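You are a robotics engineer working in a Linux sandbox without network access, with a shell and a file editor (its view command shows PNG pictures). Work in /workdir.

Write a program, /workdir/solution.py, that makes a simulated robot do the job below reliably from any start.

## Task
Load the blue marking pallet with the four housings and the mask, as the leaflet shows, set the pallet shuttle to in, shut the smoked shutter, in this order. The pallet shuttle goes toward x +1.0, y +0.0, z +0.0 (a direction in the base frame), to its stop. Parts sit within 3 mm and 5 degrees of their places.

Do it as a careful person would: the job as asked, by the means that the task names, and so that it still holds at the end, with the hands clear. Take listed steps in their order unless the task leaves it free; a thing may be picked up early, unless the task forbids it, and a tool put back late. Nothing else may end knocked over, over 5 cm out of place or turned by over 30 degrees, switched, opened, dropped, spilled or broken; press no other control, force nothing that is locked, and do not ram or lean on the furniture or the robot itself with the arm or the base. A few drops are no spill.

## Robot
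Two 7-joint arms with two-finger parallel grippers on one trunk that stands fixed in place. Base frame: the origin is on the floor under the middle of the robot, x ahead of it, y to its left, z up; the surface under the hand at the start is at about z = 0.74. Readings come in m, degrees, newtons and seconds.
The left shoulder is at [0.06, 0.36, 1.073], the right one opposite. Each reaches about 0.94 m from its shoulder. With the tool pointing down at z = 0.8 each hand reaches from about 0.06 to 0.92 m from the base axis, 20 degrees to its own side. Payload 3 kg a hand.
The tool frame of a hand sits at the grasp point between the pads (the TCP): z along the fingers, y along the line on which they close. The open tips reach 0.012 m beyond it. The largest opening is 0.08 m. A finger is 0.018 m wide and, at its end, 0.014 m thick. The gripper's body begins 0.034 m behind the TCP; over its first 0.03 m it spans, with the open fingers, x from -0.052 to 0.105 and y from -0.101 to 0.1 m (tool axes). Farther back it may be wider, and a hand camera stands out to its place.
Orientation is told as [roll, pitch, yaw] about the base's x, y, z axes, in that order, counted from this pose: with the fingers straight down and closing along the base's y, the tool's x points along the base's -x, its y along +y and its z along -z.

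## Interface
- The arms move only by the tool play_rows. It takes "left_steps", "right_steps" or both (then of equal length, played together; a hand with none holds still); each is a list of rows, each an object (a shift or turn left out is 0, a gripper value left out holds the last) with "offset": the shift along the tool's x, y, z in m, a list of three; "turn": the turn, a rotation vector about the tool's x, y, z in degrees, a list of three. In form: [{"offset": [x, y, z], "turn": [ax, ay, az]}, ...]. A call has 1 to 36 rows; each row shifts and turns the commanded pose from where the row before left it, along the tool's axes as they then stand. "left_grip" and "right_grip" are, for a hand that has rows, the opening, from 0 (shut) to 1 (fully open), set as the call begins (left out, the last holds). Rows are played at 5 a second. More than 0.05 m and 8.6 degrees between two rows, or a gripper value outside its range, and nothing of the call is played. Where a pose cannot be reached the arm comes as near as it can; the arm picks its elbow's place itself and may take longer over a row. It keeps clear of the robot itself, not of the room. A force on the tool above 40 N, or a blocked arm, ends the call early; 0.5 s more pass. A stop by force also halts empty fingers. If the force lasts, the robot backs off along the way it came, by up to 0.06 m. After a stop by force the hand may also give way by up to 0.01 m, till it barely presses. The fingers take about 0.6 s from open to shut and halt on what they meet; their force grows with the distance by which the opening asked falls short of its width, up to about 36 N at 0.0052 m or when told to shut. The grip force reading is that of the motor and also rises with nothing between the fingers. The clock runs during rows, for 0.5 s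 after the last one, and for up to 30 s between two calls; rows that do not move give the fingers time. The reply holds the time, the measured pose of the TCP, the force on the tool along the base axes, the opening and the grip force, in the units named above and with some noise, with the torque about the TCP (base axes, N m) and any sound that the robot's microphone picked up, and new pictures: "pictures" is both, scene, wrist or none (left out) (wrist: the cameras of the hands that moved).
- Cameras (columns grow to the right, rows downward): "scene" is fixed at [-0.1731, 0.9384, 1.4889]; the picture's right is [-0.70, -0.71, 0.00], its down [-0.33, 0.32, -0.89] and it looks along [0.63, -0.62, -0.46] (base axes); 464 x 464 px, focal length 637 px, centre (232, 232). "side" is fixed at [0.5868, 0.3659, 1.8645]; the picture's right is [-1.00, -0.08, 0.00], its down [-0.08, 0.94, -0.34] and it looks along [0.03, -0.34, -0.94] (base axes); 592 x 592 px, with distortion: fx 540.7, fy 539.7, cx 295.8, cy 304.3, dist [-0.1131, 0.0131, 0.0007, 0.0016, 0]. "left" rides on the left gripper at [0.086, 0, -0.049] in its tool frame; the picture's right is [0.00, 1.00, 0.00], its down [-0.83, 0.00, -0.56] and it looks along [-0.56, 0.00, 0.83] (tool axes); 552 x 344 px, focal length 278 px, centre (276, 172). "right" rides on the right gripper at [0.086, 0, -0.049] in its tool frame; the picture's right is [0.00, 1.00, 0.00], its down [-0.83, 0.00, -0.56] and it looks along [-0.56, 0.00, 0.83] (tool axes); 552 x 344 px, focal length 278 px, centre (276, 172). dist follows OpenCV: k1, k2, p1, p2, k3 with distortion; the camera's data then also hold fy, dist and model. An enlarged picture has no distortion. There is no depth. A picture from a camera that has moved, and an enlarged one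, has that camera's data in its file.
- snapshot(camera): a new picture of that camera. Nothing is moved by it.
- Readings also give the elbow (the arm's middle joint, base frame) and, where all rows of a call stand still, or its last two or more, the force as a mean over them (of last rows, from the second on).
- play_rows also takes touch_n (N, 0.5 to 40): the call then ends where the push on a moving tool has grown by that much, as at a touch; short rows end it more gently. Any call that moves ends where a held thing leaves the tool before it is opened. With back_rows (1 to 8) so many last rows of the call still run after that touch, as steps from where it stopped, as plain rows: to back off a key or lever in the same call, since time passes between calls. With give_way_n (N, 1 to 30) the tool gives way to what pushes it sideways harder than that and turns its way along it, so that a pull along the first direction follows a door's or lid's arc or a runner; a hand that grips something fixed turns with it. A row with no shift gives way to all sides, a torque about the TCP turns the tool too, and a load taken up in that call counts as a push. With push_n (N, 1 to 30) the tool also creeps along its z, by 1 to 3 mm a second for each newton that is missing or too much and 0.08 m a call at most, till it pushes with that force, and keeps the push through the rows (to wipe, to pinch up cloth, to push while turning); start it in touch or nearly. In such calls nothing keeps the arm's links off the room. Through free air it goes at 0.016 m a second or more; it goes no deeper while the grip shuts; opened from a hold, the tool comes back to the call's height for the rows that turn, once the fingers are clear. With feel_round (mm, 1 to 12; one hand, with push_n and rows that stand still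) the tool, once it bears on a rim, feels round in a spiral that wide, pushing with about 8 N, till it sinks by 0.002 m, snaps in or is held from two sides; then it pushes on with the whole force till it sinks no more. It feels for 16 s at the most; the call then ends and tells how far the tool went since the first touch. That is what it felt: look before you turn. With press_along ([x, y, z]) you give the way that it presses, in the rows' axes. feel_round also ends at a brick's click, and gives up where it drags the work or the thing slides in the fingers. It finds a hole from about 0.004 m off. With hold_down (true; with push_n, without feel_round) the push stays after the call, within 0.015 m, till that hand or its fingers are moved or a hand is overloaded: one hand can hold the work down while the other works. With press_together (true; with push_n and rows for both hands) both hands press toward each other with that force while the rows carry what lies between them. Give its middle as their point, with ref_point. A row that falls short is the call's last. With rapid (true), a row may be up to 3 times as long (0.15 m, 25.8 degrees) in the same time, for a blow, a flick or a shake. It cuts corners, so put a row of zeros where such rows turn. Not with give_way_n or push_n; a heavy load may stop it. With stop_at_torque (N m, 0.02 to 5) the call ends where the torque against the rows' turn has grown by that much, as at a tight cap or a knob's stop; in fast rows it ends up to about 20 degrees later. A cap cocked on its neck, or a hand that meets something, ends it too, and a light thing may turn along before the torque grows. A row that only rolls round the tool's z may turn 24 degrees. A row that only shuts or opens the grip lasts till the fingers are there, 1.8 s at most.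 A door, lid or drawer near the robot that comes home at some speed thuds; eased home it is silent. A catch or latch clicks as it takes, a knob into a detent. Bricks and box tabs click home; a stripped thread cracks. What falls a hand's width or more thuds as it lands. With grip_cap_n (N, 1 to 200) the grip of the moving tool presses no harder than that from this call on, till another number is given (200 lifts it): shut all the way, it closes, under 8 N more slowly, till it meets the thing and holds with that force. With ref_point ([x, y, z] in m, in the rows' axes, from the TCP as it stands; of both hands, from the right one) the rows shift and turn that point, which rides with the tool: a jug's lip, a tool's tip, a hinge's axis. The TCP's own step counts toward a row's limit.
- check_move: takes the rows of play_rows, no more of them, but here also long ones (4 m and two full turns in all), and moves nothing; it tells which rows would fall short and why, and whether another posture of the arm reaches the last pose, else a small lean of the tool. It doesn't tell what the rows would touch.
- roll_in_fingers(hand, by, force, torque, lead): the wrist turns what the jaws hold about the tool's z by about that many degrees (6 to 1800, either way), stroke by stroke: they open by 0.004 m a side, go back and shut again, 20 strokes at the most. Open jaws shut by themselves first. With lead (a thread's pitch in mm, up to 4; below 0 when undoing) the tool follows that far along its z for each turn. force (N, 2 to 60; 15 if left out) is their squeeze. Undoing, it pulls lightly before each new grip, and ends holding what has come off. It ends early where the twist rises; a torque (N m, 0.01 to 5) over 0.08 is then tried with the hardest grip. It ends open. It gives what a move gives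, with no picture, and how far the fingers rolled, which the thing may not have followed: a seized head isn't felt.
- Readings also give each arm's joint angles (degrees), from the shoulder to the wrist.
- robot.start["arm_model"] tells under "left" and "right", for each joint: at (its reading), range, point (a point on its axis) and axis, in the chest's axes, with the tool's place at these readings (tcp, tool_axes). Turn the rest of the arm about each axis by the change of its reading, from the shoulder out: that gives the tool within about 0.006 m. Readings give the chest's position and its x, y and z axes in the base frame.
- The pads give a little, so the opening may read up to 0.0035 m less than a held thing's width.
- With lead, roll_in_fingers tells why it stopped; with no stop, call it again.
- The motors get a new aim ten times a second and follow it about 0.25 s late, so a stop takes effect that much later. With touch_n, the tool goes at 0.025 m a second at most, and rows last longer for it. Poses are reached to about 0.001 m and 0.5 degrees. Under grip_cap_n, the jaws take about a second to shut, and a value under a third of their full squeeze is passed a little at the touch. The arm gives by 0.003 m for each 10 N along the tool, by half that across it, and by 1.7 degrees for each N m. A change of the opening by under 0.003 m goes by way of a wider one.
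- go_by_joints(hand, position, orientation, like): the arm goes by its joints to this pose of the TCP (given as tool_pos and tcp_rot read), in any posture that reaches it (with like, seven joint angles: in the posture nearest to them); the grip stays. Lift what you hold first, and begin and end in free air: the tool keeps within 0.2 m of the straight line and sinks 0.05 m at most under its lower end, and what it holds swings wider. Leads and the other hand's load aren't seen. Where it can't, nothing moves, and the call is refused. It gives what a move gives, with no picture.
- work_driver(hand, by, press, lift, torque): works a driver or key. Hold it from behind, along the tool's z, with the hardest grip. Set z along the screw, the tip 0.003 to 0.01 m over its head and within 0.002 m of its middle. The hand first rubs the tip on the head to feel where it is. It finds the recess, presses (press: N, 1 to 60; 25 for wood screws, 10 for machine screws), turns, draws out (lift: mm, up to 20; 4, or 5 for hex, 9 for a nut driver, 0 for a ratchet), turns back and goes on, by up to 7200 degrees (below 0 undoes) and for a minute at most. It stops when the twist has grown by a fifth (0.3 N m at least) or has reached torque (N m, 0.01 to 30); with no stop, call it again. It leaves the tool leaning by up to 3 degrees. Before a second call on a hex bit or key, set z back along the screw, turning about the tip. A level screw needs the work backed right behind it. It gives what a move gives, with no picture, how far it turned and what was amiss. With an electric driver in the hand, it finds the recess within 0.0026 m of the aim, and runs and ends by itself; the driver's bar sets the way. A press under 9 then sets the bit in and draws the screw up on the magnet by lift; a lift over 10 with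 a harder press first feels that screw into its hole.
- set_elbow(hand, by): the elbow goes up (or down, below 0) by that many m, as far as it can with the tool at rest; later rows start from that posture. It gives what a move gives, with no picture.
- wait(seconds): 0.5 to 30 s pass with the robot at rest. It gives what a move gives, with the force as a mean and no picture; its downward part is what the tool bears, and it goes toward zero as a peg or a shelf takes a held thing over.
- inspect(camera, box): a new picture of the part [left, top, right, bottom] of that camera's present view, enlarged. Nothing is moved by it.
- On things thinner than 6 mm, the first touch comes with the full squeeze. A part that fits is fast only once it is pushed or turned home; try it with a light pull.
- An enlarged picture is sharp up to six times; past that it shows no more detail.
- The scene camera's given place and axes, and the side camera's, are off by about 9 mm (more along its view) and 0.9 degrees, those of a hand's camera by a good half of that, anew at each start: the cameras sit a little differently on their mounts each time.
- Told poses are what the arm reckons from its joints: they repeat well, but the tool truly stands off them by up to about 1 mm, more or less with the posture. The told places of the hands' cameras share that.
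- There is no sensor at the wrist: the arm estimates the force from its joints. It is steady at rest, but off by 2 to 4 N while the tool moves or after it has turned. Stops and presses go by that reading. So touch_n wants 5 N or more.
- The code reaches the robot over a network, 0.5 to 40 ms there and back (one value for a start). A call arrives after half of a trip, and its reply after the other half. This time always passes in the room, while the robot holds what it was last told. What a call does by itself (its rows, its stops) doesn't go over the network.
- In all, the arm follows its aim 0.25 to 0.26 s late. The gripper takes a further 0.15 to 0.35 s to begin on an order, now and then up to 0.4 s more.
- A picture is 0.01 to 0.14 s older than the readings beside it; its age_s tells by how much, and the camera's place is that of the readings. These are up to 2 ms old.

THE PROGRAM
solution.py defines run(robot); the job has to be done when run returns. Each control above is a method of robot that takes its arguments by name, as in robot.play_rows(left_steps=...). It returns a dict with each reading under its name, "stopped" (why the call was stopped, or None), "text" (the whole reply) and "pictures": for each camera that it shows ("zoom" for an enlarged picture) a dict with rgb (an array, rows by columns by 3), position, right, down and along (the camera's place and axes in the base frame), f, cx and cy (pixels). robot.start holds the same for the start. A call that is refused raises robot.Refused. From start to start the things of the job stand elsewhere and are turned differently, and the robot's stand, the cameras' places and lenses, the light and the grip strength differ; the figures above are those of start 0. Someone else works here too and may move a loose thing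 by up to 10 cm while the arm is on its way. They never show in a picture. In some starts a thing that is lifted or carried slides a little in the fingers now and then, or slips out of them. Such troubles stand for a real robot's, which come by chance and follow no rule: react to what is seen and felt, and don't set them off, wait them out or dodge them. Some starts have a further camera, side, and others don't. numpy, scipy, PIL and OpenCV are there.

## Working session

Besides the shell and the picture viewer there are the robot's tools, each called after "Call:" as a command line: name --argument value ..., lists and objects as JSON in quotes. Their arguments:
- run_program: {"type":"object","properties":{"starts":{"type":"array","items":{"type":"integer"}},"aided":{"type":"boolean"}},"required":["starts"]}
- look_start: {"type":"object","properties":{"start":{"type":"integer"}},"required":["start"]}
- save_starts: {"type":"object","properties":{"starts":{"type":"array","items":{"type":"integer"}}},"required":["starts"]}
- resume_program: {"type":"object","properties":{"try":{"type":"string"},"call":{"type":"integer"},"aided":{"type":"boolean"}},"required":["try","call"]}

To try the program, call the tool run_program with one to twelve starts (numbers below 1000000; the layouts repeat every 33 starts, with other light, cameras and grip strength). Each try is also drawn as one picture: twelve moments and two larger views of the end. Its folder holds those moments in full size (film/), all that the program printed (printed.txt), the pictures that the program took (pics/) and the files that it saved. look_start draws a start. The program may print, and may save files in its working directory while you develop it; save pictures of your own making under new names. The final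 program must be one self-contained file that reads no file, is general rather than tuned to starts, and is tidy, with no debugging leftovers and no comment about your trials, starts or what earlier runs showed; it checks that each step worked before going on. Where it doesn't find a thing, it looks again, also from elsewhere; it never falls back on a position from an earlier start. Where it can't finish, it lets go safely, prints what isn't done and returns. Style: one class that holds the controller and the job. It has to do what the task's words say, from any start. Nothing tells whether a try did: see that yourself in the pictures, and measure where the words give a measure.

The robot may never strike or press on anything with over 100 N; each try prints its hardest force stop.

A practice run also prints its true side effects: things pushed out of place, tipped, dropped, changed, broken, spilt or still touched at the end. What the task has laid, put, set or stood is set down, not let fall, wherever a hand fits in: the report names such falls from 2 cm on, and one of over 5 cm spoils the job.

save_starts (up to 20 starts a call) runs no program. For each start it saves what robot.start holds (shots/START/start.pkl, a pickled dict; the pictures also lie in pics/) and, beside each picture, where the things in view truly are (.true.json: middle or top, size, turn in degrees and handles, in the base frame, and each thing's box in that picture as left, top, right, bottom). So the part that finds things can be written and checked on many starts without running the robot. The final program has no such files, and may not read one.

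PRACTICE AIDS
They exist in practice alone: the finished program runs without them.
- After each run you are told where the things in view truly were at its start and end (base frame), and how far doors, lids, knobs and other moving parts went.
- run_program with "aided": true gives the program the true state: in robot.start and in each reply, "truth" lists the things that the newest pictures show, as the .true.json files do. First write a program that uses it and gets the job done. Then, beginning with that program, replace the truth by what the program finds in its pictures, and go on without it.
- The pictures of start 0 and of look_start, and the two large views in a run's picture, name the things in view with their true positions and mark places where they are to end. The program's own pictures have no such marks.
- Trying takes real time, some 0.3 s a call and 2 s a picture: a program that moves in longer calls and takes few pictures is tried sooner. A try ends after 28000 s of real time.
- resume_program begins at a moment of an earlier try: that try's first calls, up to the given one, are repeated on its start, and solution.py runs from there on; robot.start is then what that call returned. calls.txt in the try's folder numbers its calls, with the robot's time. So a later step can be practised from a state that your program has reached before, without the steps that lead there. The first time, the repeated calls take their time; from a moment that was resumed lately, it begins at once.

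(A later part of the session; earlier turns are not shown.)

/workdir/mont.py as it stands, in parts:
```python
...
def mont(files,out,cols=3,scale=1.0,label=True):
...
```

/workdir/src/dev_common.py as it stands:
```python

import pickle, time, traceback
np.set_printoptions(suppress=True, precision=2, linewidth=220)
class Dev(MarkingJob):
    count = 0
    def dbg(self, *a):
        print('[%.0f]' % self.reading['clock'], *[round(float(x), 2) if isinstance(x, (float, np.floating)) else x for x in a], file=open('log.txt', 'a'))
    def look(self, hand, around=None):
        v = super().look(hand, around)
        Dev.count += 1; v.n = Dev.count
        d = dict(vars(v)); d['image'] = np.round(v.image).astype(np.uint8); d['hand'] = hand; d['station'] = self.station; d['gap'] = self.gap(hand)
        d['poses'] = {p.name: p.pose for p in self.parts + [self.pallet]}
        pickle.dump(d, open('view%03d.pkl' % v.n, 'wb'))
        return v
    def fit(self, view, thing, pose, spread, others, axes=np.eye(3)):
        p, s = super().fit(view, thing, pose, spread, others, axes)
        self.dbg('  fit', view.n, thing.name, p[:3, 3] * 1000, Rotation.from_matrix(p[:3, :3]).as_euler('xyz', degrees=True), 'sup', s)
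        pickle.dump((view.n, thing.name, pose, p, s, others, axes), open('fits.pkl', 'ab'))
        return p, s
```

```bash
cd /workdir && ls && cat build.sh && wc -l src/* && cat src/00_head.py src/10_geom.py
```

```text
__pycache__
base.py
build.sh
cal4.pk
chk.py
core.py
fit.py
meas.py
meas2.py
mont.py
pics
runs
shots
solution.py
src
start0
tr.py
v
#!/bin/bash
# usage: build.sh devscript
cd /workdir/src
cat [0-8][0-9]_*.py > ../core.py
cat ../core.py dev_common.py $1 > ../solution.py
python3 -m py_compile ../solution.py
   81 src/00_head.py
  147 src/10_geom.py
  131 src/20_motion.py
  153 src/30_vision.py
   66 src/40_station.py
   10 src/dev_collect.py
   19 src/dev_common.py
  607 total
"""Load the marking pallet, run the shuttle in and shut the smoked shutter.

The job is done by the hand cameras alone.  Edge models of the pallet and the parts
are fitted to their pictures; the pallet also serves to calibrate the camera mounts.
Grasps and paths are checked against box models of the hand and of the station.

Conventions
    pose    4 x 4 matrix, in the base frame unless said otherwise, in metres
    stance  tool pose as (x, y, z, yaw, tilt); the jaws close along a level line, and
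            tilt turns about that line (below 0 the hand camera goes down), in degrees
    box     4 x 4 matrix that maps the cube [-1, 1]^3 onto the box
The drawings below give boxes as (x0, x1, y0, y1, z0, z1) in millimetres.
"""
import itertools
from types import SimpleNamespace

import cv2
import numpy as np
from numpy.linalg import inv, norm
from scipy.optimize import least_squares
from scipy.spatial.transform import Rotation

MM = 0.001
TABLE_Z = 0.74
SIDES = {"left": 1, "right": -1}

# The leaflet, with the pallet's label toward the robot: order and pocket (y, in mm).
POCKETS = {"red": 48, "silver": 17, "black": -17, "gold": -48}

# The station, from the middle of the pallet's top face with the shuttle out.
PALLET_TOP = 40 * MM
POCKET_DEPTH = 8 * MM
PIN_TOP = 25 * MM
SHUTTLE_TRAVEL = 195 * MM
SHUTTER_TRAVEL = 85 * MM
PALLET = [(-32, 32, -80, 80, -14, 0), (-3, 3, 68, 74, 0, 25), (-3, 3, -74, -68, 0, 25)]
SHUTTLE = [(-146, -124, -11, 11, -14, 15), (-146, -43, -7, 7, -21, -13), (-44, 44, -94, 94, -24, -7)]
SHUTTER_HANDLE = (98, 132, -13, 13, 133, 151)
FRAME = [(-103, 272, -123, 123, -40, -32), (-65, 140, 44, 56, -32, -23), (-65, 140, -56, -44, -32, -23),
         (130, 268, -112, 112, -32, 160), (145, 255, -66, 66, 160, 235)]

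# The parts, with the axes that they have on the pallet.
HOUSING = [(-20, 20, -12, 12, -11, 11)]
MASK = [(-20, 20, -6, 6, 2, 23), (-27, 27, -79, 79, 0, 2)]

# The hand in the tool frame, with some room to spare: body, block, camera, its strut, wrist.
HAND = [(-30, 30, -106, 106, -112, -31), (-57, -30, -22, 22, -90, -35), (64, 109, -19, 19, -72, -28),
        (30, 75, -12, 12, -105, -55), (-52, 52, -52, 52, -300, -112), (-80, 80, -90, 90, -175, -115)]
FINGER_TIP = 12 * MM
FULL_OPENING = 80 * MM

# The arm.
SHOULDER = np.array([0.06, 0.36, 1.073])
WRIST_BEHIND_TOOL = 0.207
WRIST_OFF_AXIS = 0.088
LONGEST_ARM = 0.714
SHORTEST_ARM = 0.24
ROLL_RANGE = (-195, 105)
SAFE_Z = 1.10


class MarkingJob:
    """The controller and the job.  A step that fails raises RuntimeError with the reason."""

    def __init__(self, robot):
        self.robot = robot
        self.reading = robot.start
        self.aim = {hand: self.tool(hand) for hand in SIDES}
        self.mount = {}
        for hand in SIDES:
            picture = robot.start["pictures"][hand]
            axes = np.column_stack([picture["right"], picture["down"], picture["along"]])
            self.mount[hand] = inv(self.tool(hand)) @ self.pose(picture["position"], axes)
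        self.station = None
        self.leaflet = None
        self.shuttle_in = 0.0
        self.shutter_down = 0.0
        self.held = dict.fromkeys(SIDES)
        self.pallet = self.make_pallet()
        self.parts = [self.make_housing(name) for name in POCKETS] + [self.make_mask()]

    # ------------------------------------------------------------------ geometry

    @staticmethod
    def pose(place=(0, 0, 0), axes=np.eye(3)):
        pose = np.eye(4)
        pose[:3, :3], pose[:3, 3] = axes, place
        return pose

    @staticmethod
    def turn(x=0.0, y=0.0, z=0.0):
        """Rotation by these degrees about x, then y, then z."""
        return Rotation.from_euler("xyz", [x, y, z], degrees=True).as_matrix()

    @staticmethod
    def apply(pose, points):
        return np.asarray(points) @ pose[:3, :3].T + pose[:3, 3]

    @classmethod
    def nudged(cls, pose, change, axes=np.eye(3)):
        """The pose shifted by change[:3] and turned on the spot by change[3:] (radians)."""
        spin = Rotation.from_rotvec(axes @ change[3:]).as_matrix()
        return cls.pose(pose[:3, 3] + axes @ change[:3], spin @ pose[:3, :3])

    @classmethod
    def boxes(cls, drawing):
        spans = np.reshape(drawing, (-1, 3, 2)) * MM
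        return np.array([cls.pose(span.mean(1), np.diag(np.ptp(span, axis=1) / 2)) for span in spans])

    @staticmethod
    def clearance(moving, fixed):
        """Least gap between two sets of boxes, along their faces' normals."""
        def gaps(first, second):
            halves = norm(first[:, :3, :3], axis=1)
            normals = (first[:, :3, :3] / halves[:, None]).transpose(0, 2, 1)
            spans = np.tensordot(normals, second[:, :3], axes=(2, 1))
            apart = np.abs(spans[..., 3] - normals @ first[:, :3, 3:])
            return (apart - np.abs(spans[..., :3]).sum(3) - halves[..., None]).max(1)
        moving = moving.reshape(-1, 4, 4)
        return np.maximum(gaps(moving, fixed), gaps(fixed, moving).T).min()

    @staticmethod
    def stance_poses(stances):
        stances = np.atleast_2d(stances)
        poses = np.tile(np.eye(4), (len(stances), 1, 1))
        angles = np.column_stack([stances[:, 4] + 180, stances[:, 3]])
        poses[:, :3, :3] = Rotation.from_euler("yz", angles, degrees=True).as_matrix()
        poses[:, :3, 3] = stances[:, :3]
        return poses

    @classmethod
    def stance(cls, hand, pose):
        """The stance of a tool pose, with the yaw counted as the wrist can turn to it."""
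        yaw = np.degrees(np.arctan2(-pose[0, 1], pose[1, 1]))
        fingers = cls.turn(z=-yaw) @ pose[:3, 2]
        middle = cls.bearing(hand, pose[:3, 3]) + SIDES[hand] * np.mean(ROLL_RANGE)
        yaw = middle + (yaw - middle + 180) % 360 - 180
        return np.array([*pose[:3, 3], yaw, np.degrees(np.arctan2(-fingers[0], -fingers[2]))])

    @staticmethod
    def bearing(hand, places):
        return np.degrees(np.arctan2(places[..., 1] - SIDES[hand] * SHOULDER[1], places[..., 0] - SHOULDER[0]))

    @staticmethod
    def raised(stance, height):
        return stance + [0, 0, height, 0, 0]

    @staticmethod
    def sweep(path, step, degrees):
        """Stances along a path, no further apart than the given step and turn."""
        stances = [np.asarray(path[0], float)]
        for goal in path[1:]:
            change = goal - stances[-1]
            count = int(np.ceil(max(norm(change[:3]) / step, norm(change[3:]) / degrees) - 1e-6))
            stances += list(np.linspace(stances[-1], goal, count + 1)[1:])
        return np.array(stances)

    # ------------------------------------------------------------------ models

    @staticmethod
    def lines(pairs, spacing):
        """Edge samples (point and direction) along straight edges given in mm."""
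        samples = []
        for start, end in np.array(pairs, float):
            length = norm(end - start)
            for share in np.linspace(1.5 / length, 1 - 1.5 / length, max(2, round(length / spacing))):
                samples.append([(start + share * (end - start)) * MM, (end - start) / length])
        return samples

    @classmethod
    def rectangle(cls, x, y, z, half_x, half_y, spacing):
        corners = [(x + i * half_x, y + j * half_y, z) for i, j in ((1, 1), (-1, 1), (-1, -1), (1, -1))]
        return cls.lines([(corners[k - 1], corners[k]) for k in range(4)], spacing)

    @staticmethod
    def circle(x, y, z, radius):
        return [[np.array([x + radius * np.cos(a), y + radius * np.sin(a), z]) * MM, [-np.sin(a), np.cos(a), 0]]
                for a in np.arange(8) * np.pi / 4]

    @classmethod
    def box_edges(cls, span, spacing):
        x0, x1, y0, y1, z0, z1 = span
        rims = [cls.rectangle((x0 + x1) / 2, (y0 + y1) / 2, z, (x1 - x0) / 2, (y1 - y0) / 2, spacing)
                for z in (z0, z1)]
        return rims[0] + rims[1] + cls.lines([((x, y, z0), (x, y, z1)) for x in (x0, x1) for y in (y0, y1)], spacing)

    def make_pallet(self):
        edges = self.rectangle(0, 0, 0, 32, 80, 4) + self.rectangle(-27, 0, 0.4, 3.1, 30.1, 4)
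        for y in POCKETS.values():
            edges += self.rectangle(0, y, 0, 20.5, 12.5, 3)
        return SimpleNamespace(name="pallet", boxes=self.boxes(PALLET), edges=np.array(edges), pose=None)

    def make_housing(self, colour):
        seat = self.pose([0, POCKETS[colour] * MM, HOUSING[0][5] * MM - POCKET_DEPTH])
        return SimpleNamespace(name=colour + " housing", colour=colour, boxes=self.boxes(HOUSING),
                               edges=np.array(self.box_edges(HOUSING[0], 2.5)), seat=seat,
                               entry=POCKET_DEPTH, pose=None, loaded=False)

    def make_mask(self):
        edges = self.rectangle(0, 0, 2, 27, 79, 4) + self.circle(0, 71, 2, 4) + self.circle(0, -71, 2, 4)
        for y in POCKETS.values():
            edges += self.rectangle(0, y, 2, 11, 8, 3)
        height = 2 * HOUSING[0][5] * MM - POCKET_DEPTH
        return SimpleNamespace(name="mask", colour=None, boxes=self.boxes(MASK), edges=np.array(edges),
                               seat=self.pose([0, 0, height]), entry=PIN_TOP - height, pose=None, loaded=False)

    def finger_boxes(self, opening):
        gap = opening / MM / 2
        finger = [(-9.5, 9.5, gap, gap + 14.5, -8, 12), (-11, 11, gap, gap + 26, -34, -8)]
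        return self.boxes(finger + [(x0, x1, -y1, -y0, z0, z1) for x0, x1, y0, y1, z0, z1 in finger])

    def station_boxes(self):
        """The frame, the shuttle and the shutter's handle as they now stand."""
        return np.concatenate([
            self.station @ self.boxes(FRAME),
            self.station @ self.pose([self.shuttle_in, 0, 0]) @ self.boxes(SHUTTLE),
            self.station @ self.pose([0, 0, -self.shutter_down]) @ self.boxes([SHUTTER_HANDLE])])

    def things_boxes(self, without=None):
        """The pallet and the parts that lie at known places."""
        things = [thing for thing in [self.pallet] + self.parts if thing.pose is not None and thing is not without]
        return np.concatenate([thing.pose @ thing.boxes for thing in things] + [np.empty((0, 4, 4))])

    def obstacles(self, without=None):
        table = self.station @ self.pose([0, 0, -PALLET_TOP]) @ self.boxes([(-900, 900, -900, 900, -500, 0)])
        boxes = [table, self.station_boxes(), self.things_boxes(without)]
        return np.concatenate(boxes if self.leaflet is None else boxes + [self.leaflet])
```

```bash
cd /workdir && cat src/20_motion.py src/30_vision.py
```

```text
    # ------------------------------------------------------------------ motion

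    def tool(self, hand):
        """The measured pose of the tool."""
        axes = self.turn(*self.reading[hand + "_tcp_rot"]) @ self.turn(y=180)
        return self.pose(self.reading[hand + "_tool_pos"], axes)

    def here(self, hand):
        """The stance that the hand was last told to take."""
        return self.stance(hand, self.aim[hand])

    def gap(self, hand):
        return self.reading[hand + "_finger_gap"]

    def rows(self, hand, path, step, degrees):
        """The rows that lead along a path, and the pose at the end of each."""
        poses = list(self.stance_poses(self.sweep([self.here(hand), *path], step, degrees)))
        poses = poses[1:] or poses
        changes = [inv(before) @ after for before, after in zip([self.aim[hand]] + poses, poses)]
        rows = [{"offset": change[:3, 3].tolist(),
                 "turn": Rotation.from_matrix(change[:3, :3]).as_rotvec(degrees=True).tolist()}
                for change in changes]
        return rows, poses

    def move(self, hand, *path, step=0.035, touch=None):
        """Follow a path of stances.  With touch (N), tell whether a contact ended the move."""
        rows, poses = self.rows(hand, path, step, 7.5)
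        options = {} if touch is None else {"touch_n": touch}
        rows, poses = rows + [{}], poses + poses[-1:]
        for first in range(0, len(rows), 36):
            before, self.aim[hand] = self.aim[hand], poses[first:first + 36][-1]
            self.reading = self.robot.play_rows(**{hand + "_steps": rows[first:first + 36]}, **options)
            stopped, reached = self.reading["stopped"], self.tool(hand)
            if stopped and "as much as was asked" in stopped:
                way = self.aim[hand][:3, 3] - before[:3, 3]
                short = (self.aim[hand][:3, 3] - reached[:3, 3]) @ way / max(way @ way, 1e-12)
                self.aim[hand] = self.pose(self.aim[hand][:3, 3] - short * way, self.aim[hand][:3, :3])
                return True
            miss = inv(self.aim[hand]) @ reached
            astray = norm(miss[:3, 3]) > 8 * MM or Rotation.from_matrix(miss[:3, :3]).magnitude() > np.radians(3)
            if stopped or astray:
                self.aim[hand] = reached
                raise RuntimeError(stopped or f"the {hand} hand fell short of its aim")
        return False

    def settle(self, hand, stance):
        """Bring the measured stance onto the given one.

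        The arm ignores changes of under a millimetre, so each correction comes with a hop.
        """
        for _ in range(4):
            miss = stance - self.stance(hand, self.tool(hand))
            if norm(miss[:2]) < 0.17 * MM and abs(miss[2]) < MM and norm(miss[3:]) < 0.25:
                return
            aim = self.here(hand) + miss
            self.move(hand, self.raised(aim, 4 * MM), aim, step=4 * MM)

    def grip(self, hand, opening):
        """Set the jaws and wait until they are at rest."""
        self.reading = self.robot.play_rows(**{hand + "_steps": [{}] * 3,
                                               hand + "_grip": float(min(opening / FULL_OPENING, 1.0))})
        for _ in range(4):
            before = self.gap(hand)
            self.reading = self.robot.wait(seconds=0.5)
            if abs(self.gap(hand) - before) < 0.3 * MM:
                break

    # ------------------------------------------------------------------ paths

    def stretch(self, hand, stances):
        """The distance from shoulder to wrist that each stance needs."""
        poses = self.stance_poses(stances)
        behind = poses[:, :3, 3] - WRIST_BEHIND_TOOL * poses[:, :3, 2] - SHOULDER * [1, SIDES[hand], 1]
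        along = (behind * poses[:, :3, 2]).sum(1)
        return np.hypot(along, np.sqrt((behind ** 2).sum(1) - along ** 2) - WRIST_OFF_AXIS)

    def reaches(self, hand, stances):
        stances = np.atleast_2d(stances)
        roll = SIDES[hand] * (stances[:, 3] - self.bearing(hand, stances))
        stretch = self.stretch(hand, stances)
        return (SHORTEST_ARM < stretch.min() and stretch.max() < LONGEST_ARM
                and ROLL_RANGE[0] < roll.min() and roll.max() < ROLL_RANGE[1])

    def room(self, path, opening, obstacles, load=None):
        """The least clearance of the hand, and of a load given in the tool frame, along a path."""
        boxes = [self.boxes(HAND), self.finger_boxes(opening)] + ([] if load is None else [load])
        poses = self.stance_poses(self.sweep(path, 0.012, 6))
        return self.clearance(poses[:, None] @ np.concatenate(boxes), obstacles)

    def route(self, hand, start, goal, opening, obstacles, load=None):
        """The shortest clear path among: straight, over the top, and round by the station's front."""
        ends = min(self.room([stance], opening, obstacles, load) for stance in (start, goal))
        margin = min(12 * MM, ends - MM)
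        paths = []
        for height, front in itertools.product((0, 0.82, 0.86, 0.92, 1.0, SAFE_Z), (np.inf, -0.03, -0.11)):
            above = [np.maximum(stance, [-np.inf, -np.inf, height, -np.inf, -np.inf]) for stance in (start, goal)]
            back = [np.minimum(stance, [self.station[0, 3] + front] + [np.inf] * 4) for stance in above]
            paths.append([start, above[0], back[0], back[1], above[1], goal])
            level = np.array([*back[1][:2], back[0][2], *back[1][3:]])
            paths.append([start, above[0], back[0], level, back[1], above[1], goal])
        for path in sorted(paths, key=lambda path: norm(np.diff(path, axis=0)[:, :3], axis=1).sum()):
            if self.reaches(hand, self.sweep(path, 0.03, 15)) and self.room(path, opening, obstacles, load) > margin:
                return path[1:]
        return None

    def travel(self, hand, goal):
        """Go to a stance by a clear path, with whatever the hand holds."""
        held = self.held[hand]
        load = held.hold @ held.part.boxes if held else None
        path = self.route(hand, self.here(hand), goal, self.gap(hand), self.obstacles(), load)
        if path is None:
            raise RuntimeError(f"no clear path for the {hand} hand")
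        self.move(hand, *path, step=0.025 if held else 0.035)

    def rest_stance(self, hand):
        return np.array([0.36, 0.52 * SIDES[hand], SAFE_Z + 0.02, 0, 0])

    def take_turn(self, hand):
        """Get the other arm out of the way."""
        for other in SIDES:
            if other != hand and norm((self.here(other) - self.rest_stance(other))[:3]) > 0.01:
                self.travel(other, self.rest_stance(other))

    def within_reach(self, hand, stance):
        """The stance, drawn toward the shoulder as far as the arm needs."""
        stance = np.array(stance, float)
        toward = SHOULDER[:2] * [1, SIDES[hand]] - stance[:2]
        while self.stretch(hand, stance)[0] > LONGEST_ARM - 0.02:
            stance[:2] += 0.005 * toward / norm(toward)
        return stance

    # ------------------------------------------------------------------ pictures

    def look(self, hand, around=None):
        """A picture from the hand's camera, enlarged to the given points if there are any."""
        tool = self.tool(hand)
        camera = tool @ self.mount[hand]
        if around is None:
            picture = self.robot.snapshot(camera=hand)["pictures"][hand]
        else:
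            whole = self.robot.start["pictures"][hand]
            size = np.array(whole["rgb"].shape[1::-1])
            seen = self.apply(inv(camera), around)
            pixels = seen[:, :2] / np.maximum(seen[:, 2:], 0.02) * whole["f"] + [whole["cx"], whole["cy"]]
            low, high = np.clip(pixels.min(0), 0, size), np.clip(pixels.max(0), 0, size)
            extent = size * np.clip(((high - low) / size).max(), 1 / 6, 1)
            corner = np.clip((low + high - extent) / 2, 0, size - extent)
            box = [int(value) for value in (*corner, *(corner + extent))]
            picture = self.robot.inspect(camera=hand, box=box)["pictures"]["zoom"]
        return SimpleNamespace(
            image=cv2.GaussianBlur(picture["rgb"].astype(np.float32), (0, 0), 0.8), f=picture["f"],
            centre=np.array([picture["cx"], picture["cy"]]) - 0.5, camera=camera, tool=tool,
            fingers=tool @ self.finger_boxes(self.gap(hand)))

    def surround(self, thing, pose, margin):
        """The corners of a thing's boxes, widened by a margin."""
        corners = np.array(list(itertools.product((-1, 1), repeat=3)))
        return np.concatenate([self.apply(pose @ box, corners) + margin * corners @ pose[:3, :3].T * [1, 1, 0.3]
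                               for box in thing.boxes])

    @staticmethod
    def project(view, points):
        seen = (points - view.camera[:3, 3]) @ view.camera[:3, :3]
        return seen[..., :2] / np.maximum(seen[..., 2:], 0.005) * view.f + view.centre

    @staticmethod
    def sample(image, pixels):
        """The image's values at a two-dimensional array of pixels; 0 outside."""
        pixels = np.clip(pixels, -10, 10000).astype(np.float32)
        return cv2.remap(image, pixels[..., 0], pixels[..., 1], cv2.INTER_LINEAR)

    @staticmethod
    def inside(view, pixels, border=3):
        return ((pixels > border) & (pixels < np.array(view.image.shape[1::-1]) - 1 - border)).all(-1)

    @staticmethod
    def in_sight(view, points, boxes, growth):
        """Which points no box hides from the camera, with the boxes grown by a length."""
        local = inv(boxes)
        limit = 1 + growth / norm(boxes[:, :3, :3], axis=1)[:, None]
        eye = (local @ view.camera[:, 3])[:, None, :3]
        rays = (points - view.camera[:3, 3]) @ local[:, :3, :3].transpose(0, 2, 1) + 1e-12
        first, second = (-limit - eye) / rays, (limit - eye) / rays
        enter, leave = np.minimum(first, second).max(2), np.maximum(first, second).min(2)
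        return ~((enter < leave) & (enter < 1) & (leave > 0)).any(0)

    def visible_edges(self, view, thing, pose, others):
        points = self.apply(pose, thing.edges[:, 0])
        return thing.edges[self.in_sight(view, points, pose @ thing.boxes, -0.15 * MM)
                           & self.in_sight(view, points, np.concatenate([view.fingers, others]), 1.2 * MM)]

    def image_edges(self, view, edges, pose):
        """The edge samples' places, their pixels and their normals in the picture."""
        points = self.apply(pose, edges[:, 0])
        pixels = self.project(view, points)
        along = self.project(view, points + 0.1 * MM * edges[:, 1] @ pose[:3, :3].T) - pixels
        return points, pixels, along[:, ::-1] * [1, -1] / (norm(along, axis=1)[:, None] + 1e-12)

    def scan(self, view, thing, pose, ranges, others, axes=np.eye(3)):
        """The pose on a grid about the given one whose edges fall best on those in the picture.

        ranges: how far to search along the three axes (m) and about them (degrees).
        """
        pixel = norm(pose[:3, 3] - view.camera[:3, 3]) / view.f
        step = max(1.5 * pixel, 0.7 * MM, max(ranges[:3]) / 10)
        radius = norm(thing.edges[:, 0] - thing.edges[:, 0].mean(0), axis=1).max()
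        steps = [step] * 3 + [min(np.degrees(1.5 * step / radius), 8)] * 3
        grids = [np.linspace(-span, span, 2 * int(np.ceil(span / size)) + 1) for span, size in zip(ranges, steps)]
        shifts = np.array(list(itertools.product(*grids[:3]))) @ axes.T
        smooth = cv2.GaussianBlur(np.sqrt(view.image + 8), (0, 0), max(0.6, 0.45 * step / pixel))
        dy, dx = np.gradient(smooth, axis=(0, 1))
        tensor = np.dstack([(dx * dx).sum(2), (dx * dy).sum(2), (dy * dy).sum(2)])
        floor = 3 * np.sqrt(np.median(tensor[..., 0] + tensor[..., 2])) + 1e-3
        best, best_score = pose, -np.inf
        for angles in itertools.product(*grids[3:]):
            turned = self.nudged(pose, np.array([0, 0, 0, *np.radians(angles)]), axes)
            edges = self.visible_edges(view, thing, turned, others)
            if len(edges) < 10:
                continue
            points, _, normals = self.image_edges(view, edges[::1 + len(edges) // 120], turned)
            xx, xy, yy = np.moveaxis(self.sample(tensor, self.project(view, points + shifts[:, None])), 2, 0)
            across = xx * normals[:, 0] ** 2 + 2 * xy * normals[:, 0] * normals[:, 1] + yy * normals[:, 1] ** 2
            strength = np.sqrt(np.maximum(across, 0))
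            stray = np.sqrt(np.maximum(xx + yy - across, 0))
            scores = ((strength - stray) / (strength + stray + floor)).mean(1)
            if scores.max() > best_score:
                best, best_score = self.pose(shifts[scores.argmax()]) @ turned, scores.max()
        return best

    def nearest_edges(self, view, pixels, normals, reach):
        """How far along each normal the picture's edge lies, and how strong it is."""
        offsets = np.arange(-reach - 1, reach + 1.01, 0.5)
        line = pixels[:, None] + normals[:, None] * offsets[:, None]
        along = normals[:, None, ::-1] * [1, -1]
        profile = np.mean([self.sample(view.image, line + k * along) for k in (-2, -1, 0, 1, 2)], axis=0)
        slope = norm(profile[:, 2:] - profile[:, :-2], axis=2)
        peaks = (slope[:, 1:-1] >= slope[:, :-2]) & (slope[:, 1:-1] >= slope[:, 2:])
        offsets = offsets[2:-2]
        best = (peaks * slope[:, 1:-1] * np.exp(-(offsets / reach) ** 2)).argmax(1)
        index = np.arange(len(best))
        before, peak, after = (slope[index, best + k] for k in range(3))
        fraction = np.clip((before - after) / np.minimum(before - 2 * peak + after, -1e-6), -1, 1)
        return offsets[best] + 0.25 * fraction, peak * peaks[index, best]

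    def fit(self, view, thing, pose, spread, others, axes=np.eye(3)):
        """Draw a thing's edges onto those in the picture.

        spread: how far the pose may be off along the three axes (m) and about them (degrees).
        Gives the pose and the share of the visible edges that the picture bears out.
        """
        spread = np.array([*spread[:3], *np.radians(spread[3:])])
        pixel = norm(pose[:3, 3] - view.camera[:3, 3]) / view.f
        change, now, support = np.zeros(6), pose, 0.0
        for reach in np.maximum(np.round(np.array([1.6, 1.0, 0.6, 0.4, 0.4, 0.4]) * MM / pixel), [4, 3, 3, 2, 2, 2]):
            edges = self.visible_edges(view, thing, now, others)
            edges = edges[self.inside(view, self.project(view, self.apply(now, edges[:, 0])), reach + 2)]
            if len(edges) < 15:
                return pose, 0.0
            points, pixels, normals = self.image_edges(view, edges, now)
            offsets, strength = self.nearest_edges(view, pixels, normals, reach)
            slopes = np.column_stack([((self.project(view, points + 1e-5 * axis) - pixels) * normals).sum(1) / 1e-5
                                      for axis in np.eye(3)])
            jacobian = np.hstack([slopes @ axes, np.cross(points - now[:3, 3], slopes) @ axes]) * spread
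            trust = strength ** 2 / (strength ** 2 + 16) / 4
            step, errors = np.zeros(6), offsets
            for scale in (reach, reach / 2, reach / 3, reach / 4):
                weights = trust / (1 + (errors / scale) ** 2) ** 2
                step = np.linalg.solve(jacobian.T * weights @ jacobian + np.eye(6),
                                       jacobian.T @ (weights * offsets) - change)
                errors = offsets - jacobian @ step
            change += step
            now = self.nudged(pose, change * spread, axes)
            support = np.mean((np.abs(errors) < max(0.8, 0.3 * MM / pixel)) & (strength > 2))
        return now, support

    def plan_view(self, view, z, x_range, y_range, step):
        """The picture laid onto a level plane: its colours, what of it is seen, and its points."""
        x, y = np.meshgrid(np.arange(*x_range, step), np.arange(*y_range, step), indexing="ij")
        points = np.dstack([x, y, np.full_like(x, z)])
        pixels = self.project(view, points)
        seen = self.inside(view, pixels)
        seen[seen] = self.in_sight(view, points[seen], view.fingers, MM)
        return self.sample(view.image, pixels), seen, points
```

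```bash
cd /workdir && cat src/40_station.py src/dev_common.py src/dev_collect.py; cat tr.py mont.py; ls runs; cat runs/008_start10/log.txt
```

```text
    # ------------------------------------------------------------------ finding the station

    def find_station(self):
        """Look for the blue pallet from high above."""
        for hand in SIDES:
            self.move(hand, self.raised(self.here(hand), max(0, SAFE_Z - self.here(hand)[2])), self.rest_stance(hand))
            self.grip(hand, FULL_OPENING)
        for x, hand in itertools.product((0.42, 0.58, 0.32), SIDES):
            self.move(hand, np.array([x, 0.14 * SIDES[hand], SAFE_Z + 0.03, 0, 12]))
            pose = self.spot_pallet(self.look(hand))
            if pose is not None:
                self.station = self.pallet.pose = pose
                return
            self.move(hand, self.rest_stance(hand))
        raise RuntimeError("the pallet is nowhere to be seen")

    def spot_pallet(self, view):
        step = 2 * MM
        colours, seen, points = self.plan_view(view, TABLE_Z + PALLET_TOP, (0.15, 1.1), (-0.6, 0.6), step)
        red, green, blue = np.moveaxis(colours, 2, 0)
        mask = (seen & (blue > 1.7 * red + 10) & (blue > 1.35 * green + 10)).astype(np.uint8)
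        mask = cv2.morphologyEx(mask, cv2.MORPH_CLOSE, np.ones((5, 5), np.uint8))
        for contour in cv2.findContours(mask, cv2.RETR_EXTERNAL, cv2.CHAIN_APPROX_SIMPLE)[0]:
            column, row, width, depth = cv2.boundingRect(contour)
            if (0.145 < width * step < 0.19 and 0.055 < depth * step < 0.1
                    and cv2.contourArea(contour) > 0.7 * width * depth):
                return self.pose(points[row + depth - 1, column + width // 2] - [32 * MM, 0, 0])
        return None

    def calibrate(self, hand):
        """Find how the camera sits on the hand, and where the pallet is, from three close views."""
        side = SIDES[hand]
        others = np.empty((0, 4, 4))
        corners = np.array([(x, y, 0) for x in (-32, 32) for y in (-80, 0, 80)]) * MM
        self.take_turn(hand)
        sightings = []
        for offset in ((-0.02, 0, 0.11, 0, 0), (-0.04, 0.03 * side, 0.11, -90 * side, 0), (-0.04, 0, 0.11, 0, -22),
                       (-0.06, 0.02 * side, 0.13, -45 * side, 0), (-0.05, 0, 0.15, 0, 0)):
            self.travel(hand, self.within_reach(hand, np.array([*self.station[:3, 3], 0, 0]) + offset))
            view = self.look(hand, self.surround(self.pallet, self.pallet.pose, 22 * MM))
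            pose = self.scan(view, self.pallet, self.pallet.pose, [22 * MM, 22 * MM, 18 * MM, 0, 0, 0], others)
            pose, support = self.fit(view, self.pallet, pose, [5 * MM] * 3 + [2] * 3, others)
            if support > 0.6:
                sightings.append((view, self.project(view, self.apply(pose, corners))))
            if len(sightings) == 3:
                break
        else:
            raise RuntimeError(f"the {hand} camera does not make out the pallet")

        def unpack(values):
            mount = self.mount[hand] @ self.nudged(np.eye(4), values[:6])
            return mount, self.pose(values[6:9], self.turn(z=np.degrees(values[9])))

        def errors(values):
            mount, pallet = unpack(values)
            found = [values[:3] / 0.01, values[3:6] / 0.02, [(values[8] - TABLE_Z - PALLET_TOP) / (0.5 * MM)]]
            for view, pixels in sightings:
                view.camera = view.tool @ mount
                found.append((self.project(view, self.apply(pallet, corners)) - pixels).ravel())
            return np.concatenate(found)

        solved = least_squares(errors, [0] * 6 + [*self.station[:3, 3], 0], x_scale=MM)
        self.mount[hand], self.pallet.pose = unpack(solved.x)
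        self.station = self.pose(self.pallet.pose[:3, 3])
        self.dbg('calib', hand, solved.x[:3] * 1000, np.degrees(solved.x[3:6]), solved.x[6:9] * 1000, np.degrees(solved.x[9]), np.std(solved.fun))


import pickle, time, traceback
np.set_printoptions(suppress=True, precision=2, linewidth=220)
class Dev(MarkingJob):
    count = 0
    def dbg(self, *a):
        print('[%.0f]' % self.reading['clock'], *[round(float(x), 2) if isinstance(x, (float, np.floating)) else x for x in a], file=open('log.txt', 'a'))
    def look(self, hand, around=None):
        v = super().look(hand, around)
        Dev.count += 1; v.n = Dev.count
        d = dict(vars(v)); d['image'] = np.round(v.image).astype(np.uint8); d['hand'] = hand; d['station'] = self.station; d['gap'] = self.gap(hand)
        d['poses'] = {p.name: p.pose for p in self.parts + [self.pallet]}
        pickle.dump(d, open('view%03d.pkl' % v.n, 'wb'))
        return v
    def fit(self, view, thing, pose, spread, others, axes=np.eye(3)):
        p, s = super().fit(view, thing, pose, spread, others, axes)
        self.dbg('  fit', view.n, thing.name, p[:3, 3] * 1000, Rotation.from_matrix(p[:3, :3]).as_euler('xyz', degrees=True), 'sup', s)
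        pickle.dump((view.n, thing.name, pose, p, s, others, axes), open('fits.pkl', 'ab'))
        return p, s
def run(robot):
    j = Dev(robot)
    j.find_station(); j.dbg('station', j.station[:3, 3] * 1000)
    for hand in SIDES:
        j.calibrate(hand)
        s = SIDES[hand]
        for off in ((-0.13, 0.2 * s, 0.33, 0, 0), (0.0, 0.26 * s, 0.32, 0, 14)):
            j.travel(hand, j.within_reach(hand, np.array([*j.station[:3, 3], 0, 0]) + off))
            j.look(hand)
    j.dbg('end', time.process_time())
import json,glob,pickle
import numpy as np
def truth(s):
    out={}
    for f in sorted(glob.glob(f'shots/{s}/pics/*.true.json')):
        for t in json.load(open(f))['things']:
            out[(t['name'],tuple(t['centre']))]=t
    return list(out.values())
if __name__=='__main__':
  for s in range(33):
    d=pickle.load(open(f'shots/{s}/start.pkl','rb'))
    print('==',s,list(d['pictures']),d['left_tool_pos'],d['right_tool_pos'],d['left_tcp_rot'],d['right_tcp_rot'], d['chest position'])
    for t in sorted(truth(s),key=lambda t:t['name']):
        print('   ',t['name'],t['centre'],t.get('size',''),t.get('yaw',''),t.get('tilt',''),t.get('handles',''),t.get('axis',''),t.get('now',''),t.get('shut_open',''),t.get('foot_top_z',''))
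import cv2,sys,numpy as np
def mont(files,out,cols=3,scale=1.0,label=True):
    ims=[]
    for f in files:
        im=cv2.imread(f) if isinstance(f,str) else f
        if scale!=1: im=cv2.resize(im,None,fx=scale,fy=scale,interpolation=cv2.INTER_CUBIC if scale>1 else cv2.INTER_AREA)
        if label and isinstance(f,str): cv2.putText(im,f.split('/')[-1][:-4],(3,14),0,.5,(0,255,255),1)
        ims.append(im)
    H=max(i.shape[0] for i in ims);W=max(i.shape[1] for i in ims)
    rows=(len(ims)+cols-1)//cols
    o=np.zeros((rows*H,cols*W,3),np.uint8)
    for k,i in enumerate(ims): o[k//cols*H:k//cols*H+i.shape[0],k%cols*W:k%cols*W+i.shape[1]]=i
    cv2.imwrite(out,o)
if __name__=='__main__':
    mont(sys.argv[4:],sys.argv[1],int(sys.argv[2]),float(sys.argv[3]))
003_start1
004_start4
005_start4
006_start4
007_start23
008_start10
008_start16
008_start17
008_start20
008_start21
008_start26
008_start3
008_start4
[18] station [732. -20. 780.]
[26]   fit 3 pallet [743.3   -8.83 767.67] [ 0.24 -0.28 -0.2 ] sup 0.99
[30]   fit 4 pallet [735.41 -19.33 767.75] [-0.09 -0.35 -0.03] sup 0.92
[33]   fit 5 pallet [747.12  -8.46 772.01] [ 0.2  -0.36 -0.22] sup 0.98
[33] calib left [ -1.43   0.2  -15.16] [ 0.23  0.05 -0.44] [734.15 -10.   779.88] 0.23 0.28
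[46]   fit 8 pallet [741.9   -9.53 769.94] [-0.01 -0.09 -0.06] sup 0.99
[49]   fit 9 pallet [735.15  -2.07 770.09] [ 0.04  0.01 -0.05] sup 0.91
[53]   fit 10 pallet [744.8   -9.36 773.43] [ 0.02  0.04 -0.05] sup 1.0
[53] calib right [  0.13  -0.27 -12.07] [ 0.03  0.09 -0.11] [734.68  -9.05 779.85] 0.08 0.21
[57] end 2.07
```

```bash
cd /workdir && cat > vv.py <<'EOF'
import pickle,glob,sys,cv2,numpy as np
from mont import mont
def load(run,n):
    return pickle.load(open(f'runs/{run}/view{n:03d}.pkl','rb'))
def img(run,n,lab=True):
    d=load(run,n); im=np.ascontiguousarray(d['image'][...,::-1])
    if lab: cv2.putText(im,f'{run} {n} {d["hand"]}',(3,14),0,.5,(0,255,255),1)
    return im
if __name__=='__main__':
    out,cols,scale=sys.argv[1],int(sys.argv[2]),float(sys.argv[3])
    ims=[]
    for a in sys.argv[4:]:
        run,ns=a.split(':')
        for n in ns.split(','): ims.append(img(run,int(n)))
    mont(ims,out,cols,scale)
EOF
ls runs/008_start3; python3 vv.py v/a.png 3 1 008_start10:1,2,6,7,11,12 008_start3:5,6,10,11 008_start20:5,6
```

```text
calls.txt
film
film.png
fits.pkl
log.txt
pics
printed.txt
solution.py
view001.pkl
view002.pkl
view003.pkl
view004.pkl
view005.pkl
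view006.pkl
view007.pkl
view008.pkl
view009.pkl
view010.pkl
view011.pkl
```

View /workdir/v/a.png

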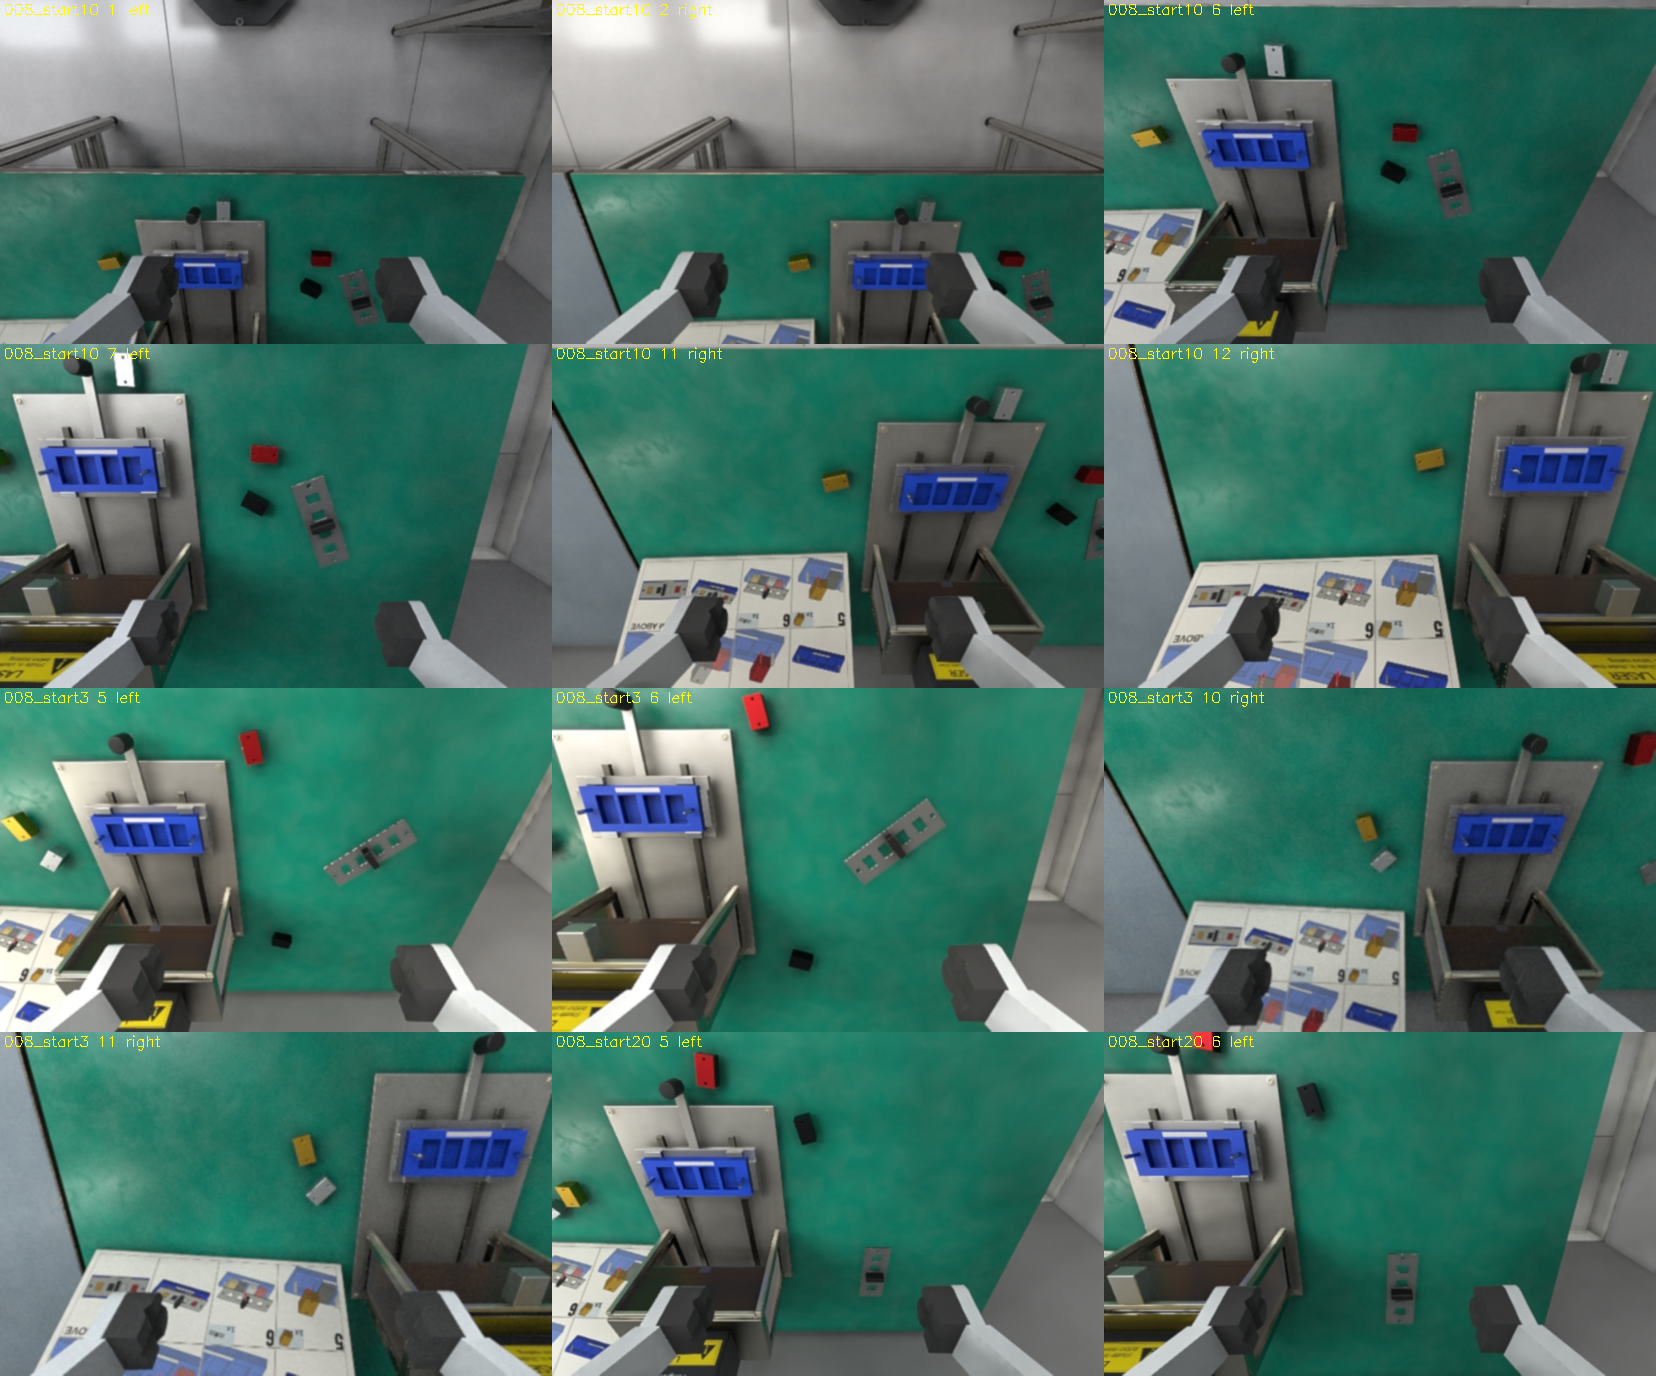

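```bash
cd /workdir && python3 vv.py v/a.png 4 0.8 008_start4:5,6,10,11 008_start16:5,6,10,11 008_start17:5,6,10,11 008_start21:5,6,10,11 008_start26:5,6,10,11 007_start23:5,6,10,11
```

```text
(no output)
```

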